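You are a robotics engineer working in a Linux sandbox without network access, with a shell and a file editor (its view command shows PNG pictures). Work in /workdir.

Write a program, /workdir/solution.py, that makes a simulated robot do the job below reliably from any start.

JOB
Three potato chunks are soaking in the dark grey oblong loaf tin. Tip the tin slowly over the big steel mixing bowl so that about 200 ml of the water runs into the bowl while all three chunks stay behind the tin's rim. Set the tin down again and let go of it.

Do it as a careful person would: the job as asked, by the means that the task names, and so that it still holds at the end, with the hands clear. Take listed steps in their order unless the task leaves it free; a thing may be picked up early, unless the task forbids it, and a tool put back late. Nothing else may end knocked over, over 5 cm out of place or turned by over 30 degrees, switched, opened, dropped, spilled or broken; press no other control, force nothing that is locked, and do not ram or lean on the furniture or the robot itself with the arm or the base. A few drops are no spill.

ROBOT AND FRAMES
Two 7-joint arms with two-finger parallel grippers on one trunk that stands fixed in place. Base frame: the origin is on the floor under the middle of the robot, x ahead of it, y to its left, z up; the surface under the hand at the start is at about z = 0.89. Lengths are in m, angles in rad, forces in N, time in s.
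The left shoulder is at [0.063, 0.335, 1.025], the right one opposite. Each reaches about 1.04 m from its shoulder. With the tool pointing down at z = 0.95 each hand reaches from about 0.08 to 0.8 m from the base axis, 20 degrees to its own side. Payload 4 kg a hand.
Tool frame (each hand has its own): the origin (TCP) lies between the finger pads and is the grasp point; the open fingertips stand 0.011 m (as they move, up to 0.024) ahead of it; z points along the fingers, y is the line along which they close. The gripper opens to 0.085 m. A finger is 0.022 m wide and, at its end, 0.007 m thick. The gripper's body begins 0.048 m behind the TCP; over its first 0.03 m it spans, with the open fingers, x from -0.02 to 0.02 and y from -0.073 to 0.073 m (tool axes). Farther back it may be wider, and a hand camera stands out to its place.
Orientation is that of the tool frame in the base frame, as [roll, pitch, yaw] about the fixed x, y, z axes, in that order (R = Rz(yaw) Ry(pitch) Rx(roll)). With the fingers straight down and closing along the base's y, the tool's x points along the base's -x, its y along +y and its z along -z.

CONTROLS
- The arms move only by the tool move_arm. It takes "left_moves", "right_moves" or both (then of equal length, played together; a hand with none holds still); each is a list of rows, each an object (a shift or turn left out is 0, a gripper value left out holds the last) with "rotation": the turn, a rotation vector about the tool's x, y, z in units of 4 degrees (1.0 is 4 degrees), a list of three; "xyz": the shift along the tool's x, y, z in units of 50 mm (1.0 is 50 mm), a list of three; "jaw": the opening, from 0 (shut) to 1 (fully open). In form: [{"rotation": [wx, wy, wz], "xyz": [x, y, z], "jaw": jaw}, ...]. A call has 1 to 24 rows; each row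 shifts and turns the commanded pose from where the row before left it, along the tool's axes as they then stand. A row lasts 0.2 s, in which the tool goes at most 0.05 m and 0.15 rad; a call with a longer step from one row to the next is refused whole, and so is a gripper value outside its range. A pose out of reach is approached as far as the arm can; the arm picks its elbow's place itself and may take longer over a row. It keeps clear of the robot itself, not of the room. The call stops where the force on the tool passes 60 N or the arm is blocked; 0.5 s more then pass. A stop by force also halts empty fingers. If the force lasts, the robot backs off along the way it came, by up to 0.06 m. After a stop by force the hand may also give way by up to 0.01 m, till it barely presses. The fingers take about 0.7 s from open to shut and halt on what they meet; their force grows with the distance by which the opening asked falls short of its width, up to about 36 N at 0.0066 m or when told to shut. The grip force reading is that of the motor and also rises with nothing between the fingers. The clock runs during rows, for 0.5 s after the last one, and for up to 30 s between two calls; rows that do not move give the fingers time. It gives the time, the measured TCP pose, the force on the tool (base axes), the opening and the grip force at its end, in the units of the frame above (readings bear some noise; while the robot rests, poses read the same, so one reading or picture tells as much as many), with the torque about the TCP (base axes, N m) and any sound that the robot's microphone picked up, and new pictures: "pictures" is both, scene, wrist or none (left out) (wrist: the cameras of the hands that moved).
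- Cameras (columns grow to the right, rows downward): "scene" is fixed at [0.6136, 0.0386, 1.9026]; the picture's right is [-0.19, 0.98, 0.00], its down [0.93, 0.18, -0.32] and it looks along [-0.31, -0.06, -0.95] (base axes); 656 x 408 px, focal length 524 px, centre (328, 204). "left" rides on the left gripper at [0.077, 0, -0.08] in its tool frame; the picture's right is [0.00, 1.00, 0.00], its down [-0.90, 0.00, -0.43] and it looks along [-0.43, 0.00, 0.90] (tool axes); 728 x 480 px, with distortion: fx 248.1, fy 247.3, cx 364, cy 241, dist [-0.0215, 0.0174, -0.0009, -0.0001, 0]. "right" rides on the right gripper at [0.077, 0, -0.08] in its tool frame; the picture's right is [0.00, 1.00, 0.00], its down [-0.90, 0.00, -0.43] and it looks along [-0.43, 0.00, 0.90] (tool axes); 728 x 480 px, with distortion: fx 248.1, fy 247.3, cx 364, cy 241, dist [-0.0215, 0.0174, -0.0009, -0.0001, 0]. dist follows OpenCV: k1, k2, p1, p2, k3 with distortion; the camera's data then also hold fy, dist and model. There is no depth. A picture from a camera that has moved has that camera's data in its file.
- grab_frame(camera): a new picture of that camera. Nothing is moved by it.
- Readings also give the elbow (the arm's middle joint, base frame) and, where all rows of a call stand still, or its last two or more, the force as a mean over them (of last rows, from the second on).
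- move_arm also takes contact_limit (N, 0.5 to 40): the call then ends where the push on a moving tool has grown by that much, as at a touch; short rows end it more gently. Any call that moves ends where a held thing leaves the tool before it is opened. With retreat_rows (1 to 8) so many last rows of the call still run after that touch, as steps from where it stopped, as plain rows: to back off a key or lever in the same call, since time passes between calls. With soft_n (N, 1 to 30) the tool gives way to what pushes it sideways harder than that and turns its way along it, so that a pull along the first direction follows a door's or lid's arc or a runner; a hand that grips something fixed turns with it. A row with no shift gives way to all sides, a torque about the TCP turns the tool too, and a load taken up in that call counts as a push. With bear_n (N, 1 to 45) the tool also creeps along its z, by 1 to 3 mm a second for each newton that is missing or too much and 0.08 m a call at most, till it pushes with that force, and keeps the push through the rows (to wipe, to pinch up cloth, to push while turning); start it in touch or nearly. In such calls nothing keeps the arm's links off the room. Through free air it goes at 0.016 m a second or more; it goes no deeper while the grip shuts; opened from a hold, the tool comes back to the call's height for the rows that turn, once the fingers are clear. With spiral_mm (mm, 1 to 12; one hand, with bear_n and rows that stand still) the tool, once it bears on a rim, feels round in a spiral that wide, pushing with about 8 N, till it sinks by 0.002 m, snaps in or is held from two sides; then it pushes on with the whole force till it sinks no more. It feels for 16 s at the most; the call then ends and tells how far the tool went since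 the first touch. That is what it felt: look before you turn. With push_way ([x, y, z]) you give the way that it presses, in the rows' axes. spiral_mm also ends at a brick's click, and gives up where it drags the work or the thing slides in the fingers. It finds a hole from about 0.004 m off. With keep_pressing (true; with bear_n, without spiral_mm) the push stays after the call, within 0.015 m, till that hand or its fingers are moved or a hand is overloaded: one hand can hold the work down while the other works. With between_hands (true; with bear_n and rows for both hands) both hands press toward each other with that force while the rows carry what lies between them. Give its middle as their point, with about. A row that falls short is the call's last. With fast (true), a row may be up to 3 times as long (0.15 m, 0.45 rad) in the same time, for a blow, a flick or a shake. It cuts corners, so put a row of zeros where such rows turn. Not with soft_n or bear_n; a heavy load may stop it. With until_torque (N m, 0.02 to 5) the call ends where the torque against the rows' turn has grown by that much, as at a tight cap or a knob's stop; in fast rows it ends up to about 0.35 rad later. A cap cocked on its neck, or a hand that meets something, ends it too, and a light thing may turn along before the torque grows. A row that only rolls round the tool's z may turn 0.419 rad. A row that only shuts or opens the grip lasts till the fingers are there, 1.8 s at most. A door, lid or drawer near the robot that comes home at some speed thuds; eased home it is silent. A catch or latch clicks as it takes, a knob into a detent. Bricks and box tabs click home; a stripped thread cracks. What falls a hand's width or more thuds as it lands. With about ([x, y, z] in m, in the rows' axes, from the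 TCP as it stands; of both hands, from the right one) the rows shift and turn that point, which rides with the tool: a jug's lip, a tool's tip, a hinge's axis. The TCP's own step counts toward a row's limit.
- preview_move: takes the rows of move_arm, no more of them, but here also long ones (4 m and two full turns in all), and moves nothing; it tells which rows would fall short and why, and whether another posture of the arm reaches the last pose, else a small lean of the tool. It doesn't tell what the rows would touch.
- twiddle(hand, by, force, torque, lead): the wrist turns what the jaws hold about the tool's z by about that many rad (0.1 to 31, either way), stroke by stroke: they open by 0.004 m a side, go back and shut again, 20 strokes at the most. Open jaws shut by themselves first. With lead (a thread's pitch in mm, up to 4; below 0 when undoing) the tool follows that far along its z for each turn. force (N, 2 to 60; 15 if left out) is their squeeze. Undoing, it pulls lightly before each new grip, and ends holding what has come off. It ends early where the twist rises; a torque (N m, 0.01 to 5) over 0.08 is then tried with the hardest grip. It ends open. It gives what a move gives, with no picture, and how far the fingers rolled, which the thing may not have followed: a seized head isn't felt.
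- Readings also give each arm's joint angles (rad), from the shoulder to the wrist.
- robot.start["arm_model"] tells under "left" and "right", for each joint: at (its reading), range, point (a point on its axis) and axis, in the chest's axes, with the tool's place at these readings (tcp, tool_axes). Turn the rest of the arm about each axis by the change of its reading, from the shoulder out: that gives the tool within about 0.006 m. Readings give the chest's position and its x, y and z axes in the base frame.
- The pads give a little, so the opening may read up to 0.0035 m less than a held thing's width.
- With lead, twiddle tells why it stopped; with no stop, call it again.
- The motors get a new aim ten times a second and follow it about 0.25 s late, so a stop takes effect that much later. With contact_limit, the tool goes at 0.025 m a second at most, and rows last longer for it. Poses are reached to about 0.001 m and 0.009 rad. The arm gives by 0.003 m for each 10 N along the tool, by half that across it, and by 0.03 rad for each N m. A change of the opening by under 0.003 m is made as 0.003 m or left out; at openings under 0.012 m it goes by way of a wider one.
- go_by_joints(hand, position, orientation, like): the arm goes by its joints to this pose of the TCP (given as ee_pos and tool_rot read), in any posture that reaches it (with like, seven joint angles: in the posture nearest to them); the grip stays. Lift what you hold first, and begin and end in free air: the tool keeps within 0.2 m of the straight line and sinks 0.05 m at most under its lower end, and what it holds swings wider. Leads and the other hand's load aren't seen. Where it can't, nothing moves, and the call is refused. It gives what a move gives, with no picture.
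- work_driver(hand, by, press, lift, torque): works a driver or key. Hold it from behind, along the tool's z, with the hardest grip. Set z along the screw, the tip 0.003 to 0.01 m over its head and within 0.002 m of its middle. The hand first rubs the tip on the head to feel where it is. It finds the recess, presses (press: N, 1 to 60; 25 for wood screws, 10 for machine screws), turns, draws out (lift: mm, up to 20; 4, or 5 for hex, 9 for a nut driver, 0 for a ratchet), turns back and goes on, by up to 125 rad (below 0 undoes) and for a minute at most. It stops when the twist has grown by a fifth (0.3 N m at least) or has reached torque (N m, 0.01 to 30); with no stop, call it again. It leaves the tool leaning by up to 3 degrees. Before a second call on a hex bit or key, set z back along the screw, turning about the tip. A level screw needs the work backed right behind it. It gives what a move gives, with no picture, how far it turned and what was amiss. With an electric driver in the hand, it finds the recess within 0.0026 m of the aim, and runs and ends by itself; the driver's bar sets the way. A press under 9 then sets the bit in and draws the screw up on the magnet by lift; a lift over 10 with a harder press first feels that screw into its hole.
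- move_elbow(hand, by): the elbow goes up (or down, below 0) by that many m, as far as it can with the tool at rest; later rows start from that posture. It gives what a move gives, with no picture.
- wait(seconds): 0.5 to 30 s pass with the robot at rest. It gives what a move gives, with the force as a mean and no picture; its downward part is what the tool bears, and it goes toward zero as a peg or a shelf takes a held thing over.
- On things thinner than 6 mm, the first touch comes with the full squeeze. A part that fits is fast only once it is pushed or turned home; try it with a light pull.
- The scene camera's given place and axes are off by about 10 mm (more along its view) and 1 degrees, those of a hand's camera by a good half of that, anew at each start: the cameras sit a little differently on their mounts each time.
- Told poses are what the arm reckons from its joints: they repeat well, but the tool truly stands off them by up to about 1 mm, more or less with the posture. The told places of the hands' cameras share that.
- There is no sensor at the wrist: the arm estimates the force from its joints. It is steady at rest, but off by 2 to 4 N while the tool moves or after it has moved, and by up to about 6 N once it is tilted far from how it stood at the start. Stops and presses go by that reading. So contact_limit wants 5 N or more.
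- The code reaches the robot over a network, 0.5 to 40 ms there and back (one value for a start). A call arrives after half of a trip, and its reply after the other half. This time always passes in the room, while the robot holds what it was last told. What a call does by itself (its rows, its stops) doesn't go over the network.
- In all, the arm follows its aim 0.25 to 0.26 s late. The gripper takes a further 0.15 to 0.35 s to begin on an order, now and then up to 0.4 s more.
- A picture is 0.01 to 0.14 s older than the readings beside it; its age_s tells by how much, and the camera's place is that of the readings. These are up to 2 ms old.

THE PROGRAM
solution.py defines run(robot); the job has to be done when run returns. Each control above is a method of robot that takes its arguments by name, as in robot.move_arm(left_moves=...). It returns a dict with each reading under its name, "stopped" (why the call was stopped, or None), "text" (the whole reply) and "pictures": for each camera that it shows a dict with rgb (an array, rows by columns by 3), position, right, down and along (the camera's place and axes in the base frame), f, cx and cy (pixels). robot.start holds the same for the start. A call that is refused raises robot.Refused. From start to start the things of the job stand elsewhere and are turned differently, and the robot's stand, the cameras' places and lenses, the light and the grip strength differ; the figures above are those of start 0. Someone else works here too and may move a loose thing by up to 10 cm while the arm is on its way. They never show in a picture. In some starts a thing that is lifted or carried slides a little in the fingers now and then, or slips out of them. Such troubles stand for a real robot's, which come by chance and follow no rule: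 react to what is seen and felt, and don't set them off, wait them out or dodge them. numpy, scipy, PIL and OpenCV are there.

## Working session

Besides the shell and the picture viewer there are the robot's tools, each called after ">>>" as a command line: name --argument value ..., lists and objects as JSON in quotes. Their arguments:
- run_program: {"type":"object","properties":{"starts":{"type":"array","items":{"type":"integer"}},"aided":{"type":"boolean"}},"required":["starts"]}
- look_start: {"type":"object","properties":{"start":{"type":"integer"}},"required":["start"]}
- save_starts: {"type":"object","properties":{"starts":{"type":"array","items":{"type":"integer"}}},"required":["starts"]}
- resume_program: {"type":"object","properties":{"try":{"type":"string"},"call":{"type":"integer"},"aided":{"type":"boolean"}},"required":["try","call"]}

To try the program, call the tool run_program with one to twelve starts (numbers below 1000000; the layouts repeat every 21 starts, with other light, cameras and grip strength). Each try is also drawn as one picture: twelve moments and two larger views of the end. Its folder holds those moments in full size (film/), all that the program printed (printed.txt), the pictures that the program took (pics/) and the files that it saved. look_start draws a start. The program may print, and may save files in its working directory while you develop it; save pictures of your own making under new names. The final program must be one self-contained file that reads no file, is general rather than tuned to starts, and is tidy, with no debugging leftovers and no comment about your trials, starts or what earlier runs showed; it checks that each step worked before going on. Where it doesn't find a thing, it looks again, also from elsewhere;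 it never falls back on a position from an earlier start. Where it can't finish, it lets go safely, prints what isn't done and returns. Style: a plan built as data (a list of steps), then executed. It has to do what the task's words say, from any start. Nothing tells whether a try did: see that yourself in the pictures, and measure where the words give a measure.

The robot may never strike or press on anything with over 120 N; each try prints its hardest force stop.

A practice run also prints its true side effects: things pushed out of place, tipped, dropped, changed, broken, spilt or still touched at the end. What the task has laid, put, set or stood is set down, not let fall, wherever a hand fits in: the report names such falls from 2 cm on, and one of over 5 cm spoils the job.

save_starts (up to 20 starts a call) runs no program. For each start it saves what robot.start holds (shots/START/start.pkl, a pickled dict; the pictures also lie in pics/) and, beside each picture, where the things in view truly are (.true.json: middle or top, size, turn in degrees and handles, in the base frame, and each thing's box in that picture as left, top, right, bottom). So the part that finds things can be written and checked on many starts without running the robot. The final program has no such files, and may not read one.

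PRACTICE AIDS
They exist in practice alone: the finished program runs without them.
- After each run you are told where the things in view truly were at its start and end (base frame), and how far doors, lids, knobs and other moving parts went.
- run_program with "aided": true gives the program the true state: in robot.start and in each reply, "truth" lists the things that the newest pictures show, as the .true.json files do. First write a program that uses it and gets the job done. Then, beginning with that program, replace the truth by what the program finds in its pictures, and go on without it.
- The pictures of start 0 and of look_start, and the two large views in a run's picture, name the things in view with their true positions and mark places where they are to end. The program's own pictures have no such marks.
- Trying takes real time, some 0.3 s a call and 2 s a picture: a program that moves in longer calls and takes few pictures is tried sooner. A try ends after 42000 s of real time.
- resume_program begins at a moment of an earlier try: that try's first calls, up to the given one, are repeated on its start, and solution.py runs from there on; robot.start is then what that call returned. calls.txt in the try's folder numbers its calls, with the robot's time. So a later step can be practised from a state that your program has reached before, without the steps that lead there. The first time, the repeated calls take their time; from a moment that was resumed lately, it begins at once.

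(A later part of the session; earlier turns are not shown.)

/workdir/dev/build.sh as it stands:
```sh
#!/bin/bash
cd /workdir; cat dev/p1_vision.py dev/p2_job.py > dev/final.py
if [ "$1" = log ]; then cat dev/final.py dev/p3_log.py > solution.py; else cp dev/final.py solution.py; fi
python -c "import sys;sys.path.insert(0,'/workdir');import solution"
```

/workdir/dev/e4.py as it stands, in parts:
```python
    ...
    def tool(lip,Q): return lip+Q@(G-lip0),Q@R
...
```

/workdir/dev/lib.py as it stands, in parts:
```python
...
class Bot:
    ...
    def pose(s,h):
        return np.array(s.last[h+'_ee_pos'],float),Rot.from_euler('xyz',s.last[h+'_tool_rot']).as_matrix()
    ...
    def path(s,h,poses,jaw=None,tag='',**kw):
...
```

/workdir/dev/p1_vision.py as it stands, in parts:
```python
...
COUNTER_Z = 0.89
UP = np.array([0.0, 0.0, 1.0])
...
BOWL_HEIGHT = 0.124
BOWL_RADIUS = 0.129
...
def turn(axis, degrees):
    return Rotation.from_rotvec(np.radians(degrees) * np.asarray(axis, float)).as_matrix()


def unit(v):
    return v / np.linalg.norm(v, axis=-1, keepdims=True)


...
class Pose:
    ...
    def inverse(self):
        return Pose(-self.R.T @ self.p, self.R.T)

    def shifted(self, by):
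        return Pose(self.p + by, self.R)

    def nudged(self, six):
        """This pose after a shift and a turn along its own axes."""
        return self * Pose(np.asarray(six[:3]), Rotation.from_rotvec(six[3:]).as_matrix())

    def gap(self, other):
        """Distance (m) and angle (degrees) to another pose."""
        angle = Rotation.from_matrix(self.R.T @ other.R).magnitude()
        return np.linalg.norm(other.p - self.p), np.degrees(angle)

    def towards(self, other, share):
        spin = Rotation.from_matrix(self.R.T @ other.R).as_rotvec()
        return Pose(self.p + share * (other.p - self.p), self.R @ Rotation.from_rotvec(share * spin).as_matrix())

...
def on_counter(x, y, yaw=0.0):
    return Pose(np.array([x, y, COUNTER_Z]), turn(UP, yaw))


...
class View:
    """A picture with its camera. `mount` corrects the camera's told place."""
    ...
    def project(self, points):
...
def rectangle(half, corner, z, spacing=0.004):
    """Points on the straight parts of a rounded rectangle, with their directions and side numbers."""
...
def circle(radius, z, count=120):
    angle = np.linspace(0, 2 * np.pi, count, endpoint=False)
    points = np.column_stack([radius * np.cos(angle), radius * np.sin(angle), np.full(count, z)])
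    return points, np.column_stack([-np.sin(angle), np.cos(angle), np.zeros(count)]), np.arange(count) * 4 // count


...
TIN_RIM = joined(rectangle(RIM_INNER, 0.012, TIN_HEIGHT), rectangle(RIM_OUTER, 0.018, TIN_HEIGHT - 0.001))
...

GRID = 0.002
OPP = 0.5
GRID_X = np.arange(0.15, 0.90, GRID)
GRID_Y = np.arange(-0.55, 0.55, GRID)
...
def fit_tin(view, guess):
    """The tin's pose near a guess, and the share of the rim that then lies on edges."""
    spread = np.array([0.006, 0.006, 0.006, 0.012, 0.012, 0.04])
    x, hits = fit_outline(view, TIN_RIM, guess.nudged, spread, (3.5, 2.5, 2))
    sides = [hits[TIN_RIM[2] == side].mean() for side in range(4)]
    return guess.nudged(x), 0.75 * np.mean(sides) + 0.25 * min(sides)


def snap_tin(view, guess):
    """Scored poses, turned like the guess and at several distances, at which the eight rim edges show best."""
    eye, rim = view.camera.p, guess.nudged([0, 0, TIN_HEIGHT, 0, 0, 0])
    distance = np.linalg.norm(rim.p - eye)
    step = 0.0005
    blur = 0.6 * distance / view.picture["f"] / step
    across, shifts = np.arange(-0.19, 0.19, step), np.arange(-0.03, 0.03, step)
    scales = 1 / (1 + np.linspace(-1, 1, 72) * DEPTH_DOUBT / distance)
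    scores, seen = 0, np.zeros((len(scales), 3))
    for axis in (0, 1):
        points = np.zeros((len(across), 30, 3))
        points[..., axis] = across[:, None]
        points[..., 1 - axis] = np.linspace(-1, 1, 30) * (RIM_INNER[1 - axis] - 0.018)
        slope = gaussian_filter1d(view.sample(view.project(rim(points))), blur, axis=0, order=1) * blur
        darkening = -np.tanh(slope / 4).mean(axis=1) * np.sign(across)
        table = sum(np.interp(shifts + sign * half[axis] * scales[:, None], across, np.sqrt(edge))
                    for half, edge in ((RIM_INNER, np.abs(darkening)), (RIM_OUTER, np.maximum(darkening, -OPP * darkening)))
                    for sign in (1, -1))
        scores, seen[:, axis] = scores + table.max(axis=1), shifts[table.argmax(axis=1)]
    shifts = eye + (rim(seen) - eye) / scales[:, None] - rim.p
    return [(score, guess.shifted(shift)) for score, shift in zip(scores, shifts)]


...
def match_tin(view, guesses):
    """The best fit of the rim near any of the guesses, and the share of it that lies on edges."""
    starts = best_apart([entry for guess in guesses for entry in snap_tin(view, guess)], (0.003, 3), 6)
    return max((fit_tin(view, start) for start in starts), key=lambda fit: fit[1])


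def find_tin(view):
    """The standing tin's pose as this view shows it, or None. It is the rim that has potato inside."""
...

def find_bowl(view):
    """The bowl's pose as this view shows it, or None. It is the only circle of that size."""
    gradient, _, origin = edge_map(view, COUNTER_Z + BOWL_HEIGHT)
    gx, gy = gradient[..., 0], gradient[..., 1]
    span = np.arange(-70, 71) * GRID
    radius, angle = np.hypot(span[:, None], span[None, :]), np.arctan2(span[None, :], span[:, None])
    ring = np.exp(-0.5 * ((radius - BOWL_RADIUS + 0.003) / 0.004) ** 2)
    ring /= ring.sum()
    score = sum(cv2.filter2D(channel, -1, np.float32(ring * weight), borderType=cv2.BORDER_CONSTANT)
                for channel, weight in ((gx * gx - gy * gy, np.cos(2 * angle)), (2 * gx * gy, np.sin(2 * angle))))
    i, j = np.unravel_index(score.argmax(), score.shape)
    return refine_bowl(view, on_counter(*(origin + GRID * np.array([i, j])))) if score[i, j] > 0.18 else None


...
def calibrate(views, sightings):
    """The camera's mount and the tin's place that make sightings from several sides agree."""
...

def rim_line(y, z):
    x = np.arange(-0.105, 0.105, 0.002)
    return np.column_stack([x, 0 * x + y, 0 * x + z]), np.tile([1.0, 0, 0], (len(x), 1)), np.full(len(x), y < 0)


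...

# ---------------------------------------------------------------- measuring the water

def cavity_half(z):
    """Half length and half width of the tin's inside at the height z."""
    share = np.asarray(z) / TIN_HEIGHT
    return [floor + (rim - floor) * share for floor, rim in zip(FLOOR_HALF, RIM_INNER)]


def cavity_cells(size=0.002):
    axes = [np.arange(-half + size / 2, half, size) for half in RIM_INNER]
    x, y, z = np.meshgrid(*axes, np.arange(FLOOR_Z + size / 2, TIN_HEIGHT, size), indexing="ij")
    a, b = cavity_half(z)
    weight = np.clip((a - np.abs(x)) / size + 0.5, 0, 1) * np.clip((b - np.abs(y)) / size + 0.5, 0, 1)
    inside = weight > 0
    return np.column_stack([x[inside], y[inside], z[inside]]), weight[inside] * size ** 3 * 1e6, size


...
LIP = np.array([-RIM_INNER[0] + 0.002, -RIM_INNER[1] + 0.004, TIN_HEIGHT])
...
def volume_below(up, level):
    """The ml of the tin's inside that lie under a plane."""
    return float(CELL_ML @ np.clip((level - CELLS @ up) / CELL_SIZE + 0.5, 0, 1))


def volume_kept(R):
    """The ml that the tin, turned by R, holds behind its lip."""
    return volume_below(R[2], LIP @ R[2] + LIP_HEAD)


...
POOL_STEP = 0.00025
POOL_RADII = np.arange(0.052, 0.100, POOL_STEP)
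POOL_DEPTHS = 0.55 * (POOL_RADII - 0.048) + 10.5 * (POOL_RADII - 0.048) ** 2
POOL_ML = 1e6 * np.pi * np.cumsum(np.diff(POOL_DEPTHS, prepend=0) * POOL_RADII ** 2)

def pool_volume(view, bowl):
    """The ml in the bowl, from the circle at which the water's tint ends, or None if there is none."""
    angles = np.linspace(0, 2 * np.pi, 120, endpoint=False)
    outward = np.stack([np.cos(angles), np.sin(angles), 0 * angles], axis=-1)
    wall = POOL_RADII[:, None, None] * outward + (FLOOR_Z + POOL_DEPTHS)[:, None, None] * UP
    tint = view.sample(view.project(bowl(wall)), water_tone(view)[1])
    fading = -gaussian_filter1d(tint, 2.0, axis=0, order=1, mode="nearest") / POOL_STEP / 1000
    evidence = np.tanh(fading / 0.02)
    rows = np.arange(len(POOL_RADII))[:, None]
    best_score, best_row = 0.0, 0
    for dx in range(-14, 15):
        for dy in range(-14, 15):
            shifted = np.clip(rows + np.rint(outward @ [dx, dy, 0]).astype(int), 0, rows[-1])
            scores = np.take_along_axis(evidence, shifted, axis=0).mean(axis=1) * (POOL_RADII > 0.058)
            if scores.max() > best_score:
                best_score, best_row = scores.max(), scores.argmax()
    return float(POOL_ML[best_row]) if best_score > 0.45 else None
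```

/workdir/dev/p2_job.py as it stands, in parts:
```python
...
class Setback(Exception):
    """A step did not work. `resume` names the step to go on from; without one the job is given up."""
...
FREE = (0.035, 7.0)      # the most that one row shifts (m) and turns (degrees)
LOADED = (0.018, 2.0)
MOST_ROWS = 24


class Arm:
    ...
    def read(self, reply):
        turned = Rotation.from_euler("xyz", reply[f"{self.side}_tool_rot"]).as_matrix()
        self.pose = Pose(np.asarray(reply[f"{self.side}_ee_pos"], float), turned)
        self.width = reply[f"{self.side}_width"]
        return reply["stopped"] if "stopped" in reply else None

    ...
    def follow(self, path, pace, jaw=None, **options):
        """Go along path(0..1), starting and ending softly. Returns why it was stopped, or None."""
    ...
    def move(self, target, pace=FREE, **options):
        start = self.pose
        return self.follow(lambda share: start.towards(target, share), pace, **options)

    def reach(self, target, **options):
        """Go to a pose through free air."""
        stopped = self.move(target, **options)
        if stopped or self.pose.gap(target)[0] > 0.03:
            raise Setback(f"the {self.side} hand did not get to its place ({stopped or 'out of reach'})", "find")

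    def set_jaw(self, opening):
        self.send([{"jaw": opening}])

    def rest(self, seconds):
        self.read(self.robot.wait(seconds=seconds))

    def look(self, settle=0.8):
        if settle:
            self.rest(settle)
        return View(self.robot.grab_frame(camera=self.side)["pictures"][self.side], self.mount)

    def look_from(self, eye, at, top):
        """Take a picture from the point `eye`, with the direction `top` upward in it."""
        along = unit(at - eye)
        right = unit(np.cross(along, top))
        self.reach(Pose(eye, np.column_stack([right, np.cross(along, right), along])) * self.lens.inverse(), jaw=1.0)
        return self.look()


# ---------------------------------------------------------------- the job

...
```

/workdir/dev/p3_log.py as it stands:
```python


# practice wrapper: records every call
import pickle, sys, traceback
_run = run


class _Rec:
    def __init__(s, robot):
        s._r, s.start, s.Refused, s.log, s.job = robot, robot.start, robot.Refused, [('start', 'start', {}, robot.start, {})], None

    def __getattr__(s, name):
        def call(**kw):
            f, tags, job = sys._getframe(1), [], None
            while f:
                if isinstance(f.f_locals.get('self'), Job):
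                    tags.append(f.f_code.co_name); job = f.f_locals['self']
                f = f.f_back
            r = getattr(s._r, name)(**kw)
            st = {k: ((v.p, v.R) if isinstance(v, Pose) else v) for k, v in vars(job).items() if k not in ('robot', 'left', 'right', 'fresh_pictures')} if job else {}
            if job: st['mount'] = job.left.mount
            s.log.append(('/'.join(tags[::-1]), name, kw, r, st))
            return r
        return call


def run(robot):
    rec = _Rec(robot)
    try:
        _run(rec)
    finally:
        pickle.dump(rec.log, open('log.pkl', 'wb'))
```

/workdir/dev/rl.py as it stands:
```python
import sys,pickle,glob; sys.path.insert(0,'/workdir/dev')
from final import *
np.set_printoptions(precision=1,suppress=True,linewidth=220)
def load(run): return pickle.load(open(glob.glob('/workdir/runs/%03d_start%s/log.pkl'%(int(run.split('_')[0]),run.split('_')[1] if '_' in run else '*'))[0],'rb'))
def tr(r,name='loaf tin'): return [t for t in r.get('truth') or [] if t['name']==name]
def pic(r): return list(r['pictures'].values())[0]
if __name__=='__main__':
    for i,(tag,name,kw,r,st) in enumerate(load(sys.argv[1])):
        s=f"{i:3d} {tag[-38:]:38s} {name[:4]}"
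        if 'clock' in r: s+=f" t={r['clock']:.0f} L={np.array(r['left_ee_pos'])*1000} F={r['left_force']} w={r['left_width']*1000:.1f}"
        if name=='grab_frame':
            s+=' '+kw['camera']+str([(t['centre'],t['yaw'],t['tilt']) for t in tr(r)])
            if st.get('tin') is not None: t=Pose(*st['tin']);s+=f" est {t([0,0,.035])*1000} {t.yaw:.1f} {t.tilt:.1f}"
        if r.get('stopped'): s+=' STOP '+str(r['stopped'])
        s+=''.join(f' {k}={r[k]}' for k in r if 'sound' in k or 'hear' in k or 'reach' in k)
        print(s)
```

View /workdir/dev/m.png

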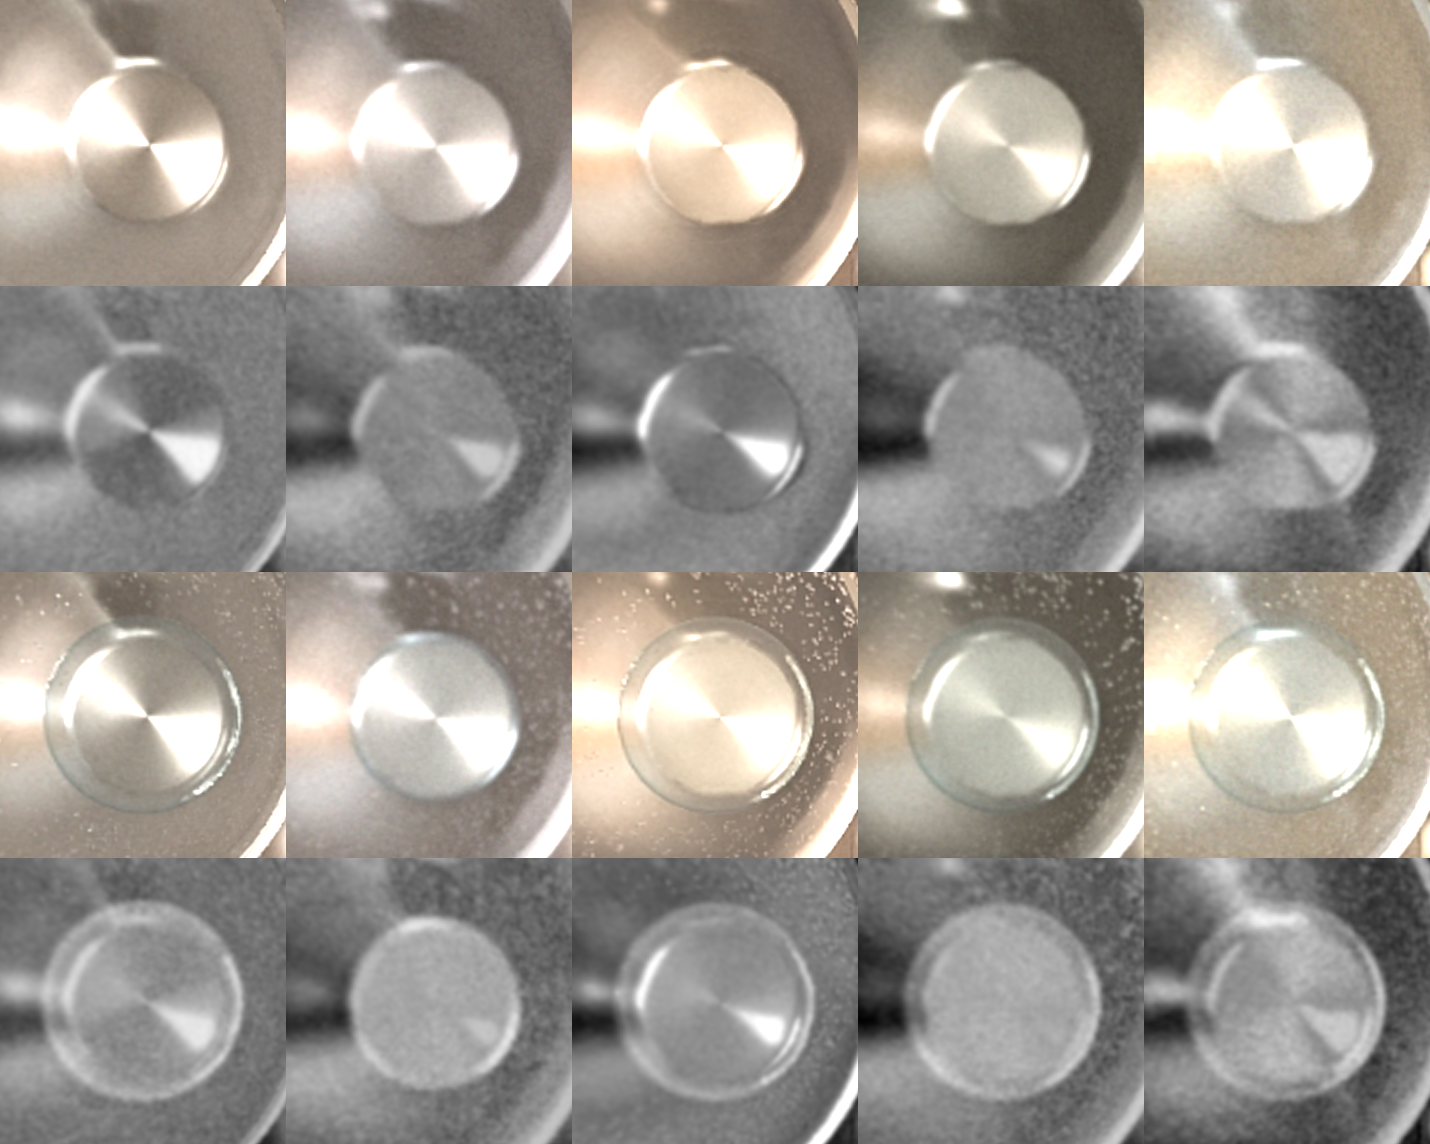

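```bash
cd /workdir/dev && cp p2_job.py p2_old.py && python - <<'E'
s=open('p1_vision.py').read()
# drop the unused close-rim fit
a=s.index('def rim_line(');b=s.index('# ---------------------------------------------------------------- measuring the water')
s=s[:a]+s[b:]
s=s.replace("GRID = 0.002\nOPP = 0.5\n","GRID = 0.002\n").replace("-OPP * darkening","-darkening / 2")
s=s.replace('''def cavity_half(z):''','''WATER_SHARE = 0.89      # of the space under the water's level; the chunks take up the rest


def cavity_half(z):''')
s=s.replace("weight[inside] * size ** 3 * 1e6, size","WATER_SHARE * weight[inside] * size ** 3 * 1e6, size")
s=s.replace('"""The ml of the tin\'s inside that lie under a plane."""','"""The ml of water that the tin holds under a plane."""')
s=s.replace('''POOL_RADII = np.arange(0.052, 0.100, POOL_STEP)
POOL_DEPTHS = 0.55 * (POOL_RADII - 0.048) + 10.5 * (POOL_RADII - 0.048) ** 2
''','''POOL_RADII = np.arange(0.052, 0.100, POOL_STEP)
POOL_DEPTHS = np.polyval([11, 0.83, 0], np.maximum(POOL_RADII - 0.056, 0))
''').replace("(POOL_RADII > 0.058)","(POOL_RADII > 0.060)")
s=s.replace('''def find_bowl(view):''','''def find_swing(view, tool, grasp):
    """By how many degrees the held tin has swung about the fingers' closing line, or None if it isn't seen."""
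    swings = np.radians(np.arange(-12, 12.1, 1))
    tin, share = match_tin(view, [tool.nudged([0, 0, 0, 0, swing, 0]) * grasp for swing in swings])
    return Rotation.from_matrix(tool.R.T @ tin.R @ grasp.R.T).as_rotvec(degrees=True)[1] if share > 0.55 else None


def find_bowl(view):''')
open('p1_vision.py','w').write(s)

s=open('p2_job.py').read()
a=s.index('# ---------------------------------------------------------------- the job')
s=s[:a]+'''# ---------------------------------------------------------------- the way of pouring

# The tin pours over its near right corner and points away from the right hand's camera.
POUR_YAW = 25
POUR_AXIS = np.array([np.sin(np.radians(15)), -np.cos(np.radians(15)), 0])
LIP_PLACE = np.array([-0.005, -0.02, 0])
STEEPEST = 40
CARRY_HEIGHT = 0.17
UNDERSIDE = np.vstack([rectangle(np.add(cavity_half(z), 0.005), 0, z, 0.01)[0] for z in (0, 0.02, 0.04)])

# The corner is a notched weir: its flow goes with the 2.5th power of the water that stands over the lip.
HOLD_SECONDS = 6
DRAIN = 3.6e-4 * (HOLD_SECONDS + 1.5)


def tipped(degrees):
    return turn(UP, POUR_YAW) @ turn(POUR_AXIS, degrees)


def tilt_keeping(ml):
    """The tilt at which the tin holds that much."""
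    ml = np.clip(ml, volume_kept(tipped(STEEPEST)), volume_kept(tipped(0)))
    return brentq(lambda degrees: volume_kept(tipped(degrees)) - ml, 0, STEEPEST, xtol=0.01)


def excess_for(ml):
    """The ml that have to stand over the lip for that much to run out during one hold."""
    return brentq(lambda excess: excess - (excess ** -1.5 + DRAIN) ** (-2 / 3) - max(ml, 1), 1, 2000)


def pouring_pose(bowl, degrees):
    """The tipped tin with its lip over the bowl, as low as its underside clears the rim and the counter's things."""
    R = tipped(degrees)
    points = (UNDERSIDE - LIP) @ R.T + LIP_PLACE
    lowest = np.interp(np.hypot(points[:, 0], points[:, 1]), [0.09, 0.105, 0.16, 0.22],
                       [BOWL_HEIGHT - 0.025, BOWL_HEIGHT + 0.024, BOWL_HEIGHT + 0.024, CARRY_HEIGHT])
    lip = np.append((bowl.p + LIP_PLACE)[:2], COUNTER_Z + np.max(lowest - points[:, 2]))
    return Pose(lip - R @ LIP, R)


# ---------------------------------------------------------------- the job

WANTED_ML = 200
NEAR_ML = 10             # pouring ends this near to the wanted amount
ABOUT_ML = 25            # the job counts as done this near to it
MOST_MISJUDGED_ML = 35   # how far the sight of the bowl may overrule the tin's tilt

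# The left hand pinches the tin's left wall deep under the rim, leaning so that the tin hangs level.
GRIP = Pose(np.array([-0.02, 0.054, 0.036]), turn([1, 0, 0], -13.5) @ np.diag([1.0, -1.0, -1.0]))
GRIP_JAW = 0.3
GRIP_WIDTHS = (0.003, 0.016)
STAND_OFF = [0, 0, -0.08, 0, 0, 0]
LEAST_SWING = 1.5


class Job:
    """The left hand handles the tin. The right hand's camera watches the bowl and the held tin."""

    def __init__(self, robot):
        self.robot = robot
        self.left, self.right = Arm(robot, "left"), Arm(robot, "right")
        self.fresh_pictures = robot.start["pictures"]
        self.tin = self.bowl = None
        self.home = None         # where the tin was taken from
        self.grasp = None        # the tin's pose in the hand, while it is held
        self.tilt = 0.0
        self.water = None        # ml in the tin and the bowl together
        self.poured = 0.0
        self.chunk_areas = []

    # -- looking

    def survey_views(self):
        pictures, self.fresh_pictures = self.fresh_pictures, {}
        for camera in ("left", "right", "scene"):
            if camera in pictures:
                yield View(pictures[camera])
        for x, y in ((0.45, 0.2), (0.42, 0.35), (0.6, 0.25)):
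            self.clear_hand()
            yield self.left.look_from(np.array([x, y, 1.36]), np.array([x, y - 0.1, COUNTER_Z]), [0, -1, 0])
            yield View(self.robot.grab_frame(camera="scene")["pictures"]["scene"])

    def find(self):
        tin = bowl = None
        for view in self.survey_views():
            tin, bowl = tin or find_tin(view), bowl or find_bowl(view)
            if tin and bowl:
                self.tin, self.bowl = on_counter(*tin.p[:2], tin.yaw), bowl
                return
        raise Setback("the bowl is not to be seen" if tin else "the tin is not to be seen standing")

    def watch(self):
        for _ in range(4):
            foot = on_counter(*self.bowl.p[:2])
            bowl = find_bowl(self.right.look_from(foot([-0.04, -0.14, 0.39]), foot([0, 0.06, 0.04]), [0, 1, 0]))
            if bowl is None:
                break
            self.bowl = bowl
            if np.linalg.norm((bowl.p - foot.p)[:2]) < 0.025:
                return
        raise Setback("the bowl is not where it was", "find")

    def bowl_stayed(self, view):
        bowl = find_bowl(view)
        return bowl is not None and np.linalg.norm((bowl.p - self.bowl.p)[:2]) < 0.012

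    def inspect_tin(self):
        """Look into the standing tin from two sides. Returns the ml in it and the area of its chunks."""
        for aside in (0, 0.015, -0.015, 0):
            views, sightings = [], []
            for top in (-self.tin.R[:, 1], self.tin.R[:, 0]):
                views.append(self.left.look_from(self.tin([aside, aside, 0.255]), self.tin.p, top))
                sightings.append(find_tin(views[-1]))
                if sightings[-1] is None:
                    raise Setback("the tin is not where it was", "find")
            shift, self.tin = self.tin.gap(sightings[-1])[0], on_counter(*sightings[-1].p[:2], sightings[-1].yaw)
            agreed = calibrate(views, sightings)
            levels = list(map(water_level, views, sightings))
            if agreed and shift < 0.04 and None not in levels and np.ptp(levels) < 0.0015:
                self.left.mount, self.tin = agreed
                return volume_below(UP, np.mean(levels)), max(map(chunk_area, views, sightings))
        raise Setback("the water in the tin cannot be measured")

    def gauge(self):
        in_tin, area = self.inspect_tin()
        self.chunk_areas.append(area)
        if self.water and self.poured:
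            self.poured = max(self.water - in_tin, 0.0)
        else:
            self.water = in_tin + self.poured

    def track_tin(self, settle=0.8):
        """Look at the held tin, and set it right if it has swung in the fingers. Returns the view."""
        for step_back in (0, 0.02):
            if step_back:
                self.right.reach(self.right.pose.shifted(step_back * UP))
            view = self.right.look(settle)
            self.left.rest(0.5)
            self.feel_tin()
            swing = find_swing(view, self.left.pose, self.grasp)
            if step_back:
                self.right.reach(self.right.pose.shifted(-step_back * UP))
            if swing is not None:
                break
        if swing is not None and abs(swing) > LEAST_SWING:
            print(f"The tin has swung by {abs(swing):.0f} degrees in the fingers.")
            intended = self.tin
            self.grasp = Pose(np.zeros(3), turn([0, 1, 0], swing)) * self.grasp
            self.feel_tin()
            self.bring_to(intended, (0.004, 0.5))
        return view

    # -- handling

    def feel_tin(self):
        """Make sure that the tin's wall is still between the fingers, and reckon its pose from the hand's."""
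        if self.left.width < GRIP_WIDTHS[0]:
            self.let_go()
            self.water = None
            raise Setback("the tin slipped out of the fingers", "find")
        self.tin = self.left.pose * self.grasp

    def bring(self, path, pace):
        """Take the held tin along path(0..1)."""
        hand = self.grasp.inverse()
        stopped = self.left.follow(lambda share: path(share) * hand, pace)
        self.feel_tin()
        if stopped or self.tin.gap(path(1))[0] > 0.015:
            raise Setback(f"the tin did not get to its place ({stopped or 'out of reach'})", "find")

    def bring_to(self, target, pace=LOADED):
        start = self.tin
        self.bring(lambda share: start.towards(target, share), pace)

    def tip(self, degrees, rate):
        """Tip the tin about its lip, by at most `rate` degrees a second."""
        start, self.tilt = self.tilt, max(degrees, 0.0)
        self.bring(lambda share: pouring_pose(self.bowl, start + share * (self.tilt - start)), (0.01, rate / 5))

    def lower(self, spot):
        """Let the held tin down over a spot till something bears it. Returns its height over the counter."""
        for height, pace in ((0.018, (0.004, 1)), (-0.01, (0.002, 1))):
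            stopped = self.left.move(spot.shifted(height * UP) * self.grasp.inverse(), pace, contact_limit=9)
            if stopped:
                break
        self.feel_tin()
        return self.tin.p[2] - COUNTER_Z

    def grip(self):
        hand = self.tin * GRIP
        self.left.reach(hand.nudged(STAND_OFF), jaw=GRIP_JAW)
        seen, share = match_tin(self.left.look(), [self.tin])
        if share < 0.5 or np.linalg.norm((seen.p - self.tin.p)[:2]) > 0.006:
            raise Setback("the tin has been moved", "gauge")
        if not self.left.move(hand, (0.005, 1), contact_limit=10):
            self.left.set_jaw(0.0)
        if not GRIP_WIDTHS[0] < self.left.width < GRIP_WIDTHS[1]:
            self.let_go()
            raise Setback("the fingers did not shut on the tin's wall", "gauge")
        self.home, self.grasp = self.tin, self.left.pose.inverse() * self.tin

    def lift(self):
        for height in (0.02, CARRY_HEIGHT):
            self.bring_to(self.home.shifted(height * UP), RAISED)

    def carry(self):
        for _ in range(4):
            self.watch()
            self.bring_to(pouring_pose(self.bowl, 0))
            if self.bowl_stayed(self.track_tin()):
                return
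            self.bring_to(self.home.shifted(CARRY_HEIGHT * UP))
        raise Setback("the bowl does not stay under the tin")

    def hold_back(self, kept, rate):
        """Tilt the tin just short of where that many ml run over, and look at it and the calm bowl."""
        self.tip(tilt_keeping(kept) - 2.5, rate)
        view = self.track_tin(settle=3)
        if not self.bowl_stayed(view):
            raise Setback("the bowl has been moved", "watch")
        return view

    def pour(self):
        """Pour in ever smaller helpings, and learn from the bowl how far the tilt misjudges each."""
        misjudged = 0.0
        self.hold_back(self.water - self.poured, 5)
        for _ in range(5):
            missing = WANTED_ML - self.poured
            if missing < NEAR_ML:
                return
            helping = min(missing, 0.65 * missing + 14)
            in_tin = self.water - self.poured
            self.tip(tilt_keeping(in_tin - misjudged - excess_for(helping)), 1)
            self.left.rest(HOLD_SECONDS)
            hand, grasp = self.left.pose, self.grasp
            self.poured += helping
            in_bowl = pool_volume(self.hold_back(in_tin - misjudged - helping, 2), self.bowl)
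            if in_bowl is not None:
                kept = max(volume_kept((hand * held).R) for held in (grasp, self.grasp))
                misjudged = in_tin - kept - excess_for(in_bowl - (self.poured - helping))
                misjudged, self.poured = np.clip(misjudged, -MOST_MISJUDGED_ML, MOST_MISJUDGED_ML), in_bowl

    def level(self):
        if self.tilt:
            self.tip(0, 6)
            self.left.rest(2)

    def set_down(self):
        """Set the tin where it stood, or beside that place if something is in the way."""
        away = unit((self.home.p - self.bowl.p) * [1, 1, 0])
        for shift in (0, 0.04, 0.08):
            spot = self.home.shifted(shift * away)
            if np.linalg.norm((spot(TIN_RIM[0]) - self.bowl.p)[:, :2], axis=1).min() < BOWL_RADIUS + 0.01:
                continue
            self.bring_to(spot.shifted(CARRY_HEIGHT * UP))
            self.bring_to(spot.shifted(0.04 * UP), RAISED)
            self.track_tin()
            if self.lower(spot) < 0.02:
                self.tin = spot
                return
        raise Setback("the tin did not come down on the counter")

    def let_go(self):
        self.grasp, self.tilt = None, 0.0
        self.left.set_jaw(GRIP_JAW)
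        self.left.move(self.left.pose.nudged(STAND_OFF))

    def confirm(self):
        self.gauge()
        print(f"By the tin's level, {self.poured:.0f} ml have been poured.")
        if self.chunk_areas[-1] < 0.7 * self.chunk_areas[0]:
            raise Setback("a chunk seems to be missing from the tin")
        if self.poured > WANTED_ML + ABOUT_ML:
            raise Setback("that is too much")
        if self.poured < WANTED_ML - ABOUT_ML:
            raise Setback("that is too little", "grip")

    def clear_hand(self):
        self.left.move(self.left.pose.shifted(max(0, 1.15 - self.left.pose.p[2]) * UP))

    def put_back(self):
        """Set a held tin down and let go of it, whatever step has failed."""
        try:
            if self.grasp:
                self.level()
                self.set_down()
        except (Setback, self.robot.Refused):
            if self.grasp:
                self.left.move(on_counter(*self.tin.p[:2], self.tin.yaw) * self.grasp.inverse(),
                               (0.004, 1), contact_limit=9)
        if self.grasp:
            self.let_go()


PLAN = [
    ("find", "find the tin and the bowl", Job.find),
    ("watch", "get a view into the bowl", Job.watch),
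    ("gauge", "measure the water in the tin", Job.gauge),
    ("grip", "grip the tin's wall", Job.grip),
    ("lift", "lift the tin", Job.lift),
    ("carry", "carry the tin over the bowl", Job.carry),
    ("pour", f"pour {WANTED_ML} ml into the bowl", Job.pour),
    ("level", "tip the tin back", Job.level),
    ("set down", "set the tin down", Job.set_down),
    ("let go", "let go of the tin", Job.let_go),
    ("confirm", "confirm the amount and the chunks", Job.confirm),
    ("clear", "take the hand clear", Job.clear_hand),
]
MOST_SETBACKS = 6


def run(robot):
    job = Job(robot)
    names = [name for name, _, _ in PLAN]
    index = setbacks = 0
    while index < len(PLAN):
        name, _, step = PLAN[index]
        try:
            step(job)
            index += 1
        except (Setback, robot.Refused) as trouble:
            print(f"Step '{name}': {trouble}.")
            job.put_back()
            setbacks += 1
            resume = getattr(trouble, "resume", None)
            if resume is None or setbacks > MOST_SETBACKS:
                job.clear_hand()
                print("Not done: " + "; ".join(words for _, words, _ in PLAN[index:-1]) + ".")
                return
            index = names.index(resume)
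    print("Done.")
'''
s=s.replace("LOADED = (0.018, 2.0)\n","LOADED = (0.018, 2.0)\nRAISED = (0.012, 1.0)\n")
open('p2_job.py','w').write(s)
E
./build.sh log; cd /workdir/dev; cat > u8.py <<'E'
from rl import *
rng=np.random.default_rng(0)
for run in ['9_4','10_0','10_2','10_3']:
    L=load(run);tag,name,kw,r,st=L[12];v=View(pic(r),st['mount']);t=Pose(*st['tin']);o=run
    for d in [(0,0),(.01,0),(.02,0),(.04,0),(-.04,0),(.08,0),(-.1,0),(0,.02),(0,-.04),(0,.06),(0,-.1),(.05,.05)]:
        g=t.shifted(np.array([*d,0]));p,sh=match_tin(v,[g]);o+=f' | {sh:.2f} {np.linalg.norm((p.p-g.p)[:2])*1000:.0f}'
    print(o)
print([ (m,round(excess_for(m))) for m in (0,5,15,30,60,144)])
b=on_counter(.45,-.15)
for d in (0,10,15,20,25,30,40): print(d,pouring_pose(b,d)(LIP)*1000)
for r in (61.2,69,72): print(np.interp(r/1000,POOL_RADII,POOL_ML))
E
python u8.py
```

```text
9_4 | 0.44 0 | 0.47 31 | 0.44 20 | 0.35 30 | 0.47 27 | 0.29 25 | 0.36 11 | 0.44 20 | 0.35 35 | 0.32 39 | 0.30 59 | 0.16 60
10_0 | 0.47 28 | 0.44 30 | 0.42 19 | 0.30 15 | 0.47 12 | 0.30 25 | 0.34 4 | 0.47 35 | 0.31 26 | 0.33 42 | 0.30 58 | 0.19 28
10_2 | 0.55 31 | 0.47 32 | 0.42 39 | 0.29 16 | 0.54 9 | 0.30 24 | 0.40 9 | 0.54 37 | 0.31 43 | 0.42 48 | 0.30 60 | 0.16 28
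10_3 | 0.44 33 | 0.42 10 | 0.42 20 | 0.36 31 | 0.44 8 | 0.23 17 | 0.39 4 | 0.45 37 | 0.35 28 | 0.40 44 | 0.28 60 | 0.17 14
[(0, 13), (5, 27), (15, 45), (30, 66), (60, 102), (144, 191)]
0 [ 445. -170. 1130.]
10 [ 445.  -170.  1093.2]
15 [ 445.  -170.  1085.1]
20 [ 445. -170. 1080.]
25 [ 445.  -170.  1074.6]
30 [ 445.  -170.  1068.8]
40 [ 445.  -170.  1062.1]
50.11341820562284
157.99185151415654
212.03594611582287
```

```bash
cd /workdir/dev && python - <<'E'
from rl import *
ims=[]
for run in ['9_4','10_2']:
    L=load(run);tag,name,kw,r,st=L[12];v=View(pic(r),st['mount']);t=Pose(*st['tin']);im=v.rgb[:,:,::-1].copy()
    for q in v.project(t(TIN_RIM[0]))[::2]: cv2.circle(im,tuple(np.rint(q).astype(int)),1,(0,0,255),-1)
    ims.append(im);print(fit_tin(v,t)[1],fit_tin(v,t)[0].gap(t))
cv2.imwrite('m.png',np.hstack(ims))
E
```

```text
0.43987373235235633 (np.float64(0.0006846133485508501), np.float64(0.23397381892494193))
0.38432093855637306 (np.float64(0.003499126231653026), np.float64(0.8926794379899903))
```

View /workdir/dev/m.png

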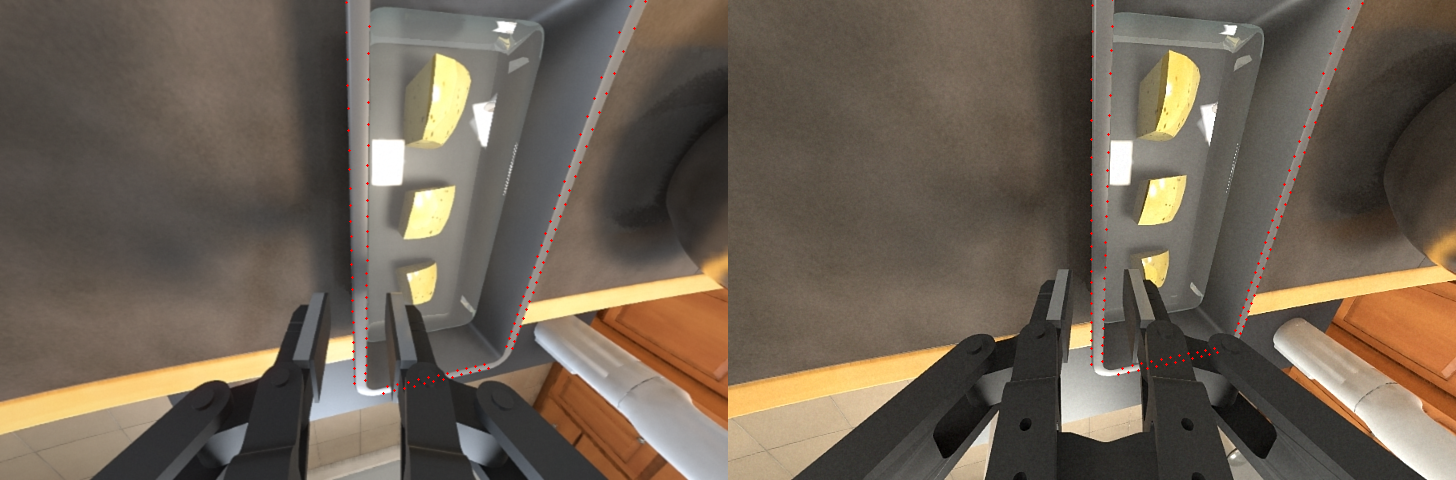

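```bash
cd /workdir/dev && python - <<'E'
s=open('p2_job.py').read()
a=s.index("    def grip(self):");b=s.index("        if not GRIP_WIDTHS[0] < self.left.width")
s=s[:a]+'''    def grip(self):
        hand = self.tin * GRIP
        sighting = match_tin(self.right.look(0), [self.tin])
        self.left.reach(hand.nudged(STAND_OFF), jaw=GRIP_JAW)
        if not self.tin_stayed(*sighting):
            raise Setback("the tin has been moved", "gauge")
        if not self.left.move(hand, (0.005, 1), contact_limit=10) and self.tin_stayed(*sighting):
            self.left.set_jaw(0.0)
'''+s[b:]
s=s.replace('''    def inspect_tin(self):''','''    def tin_stayed(self, seen_before, share_before):
        seen, share = fit_tin(self.right.look(0), seen_before)
        return share > 0.6 * share_before and seen.gap(seen_before)[0] < 0.008

    def inspect_tin(self):''')
open('p2_job.py','w').write(s)
E
./build.sh log
```

```text
(no output)
```

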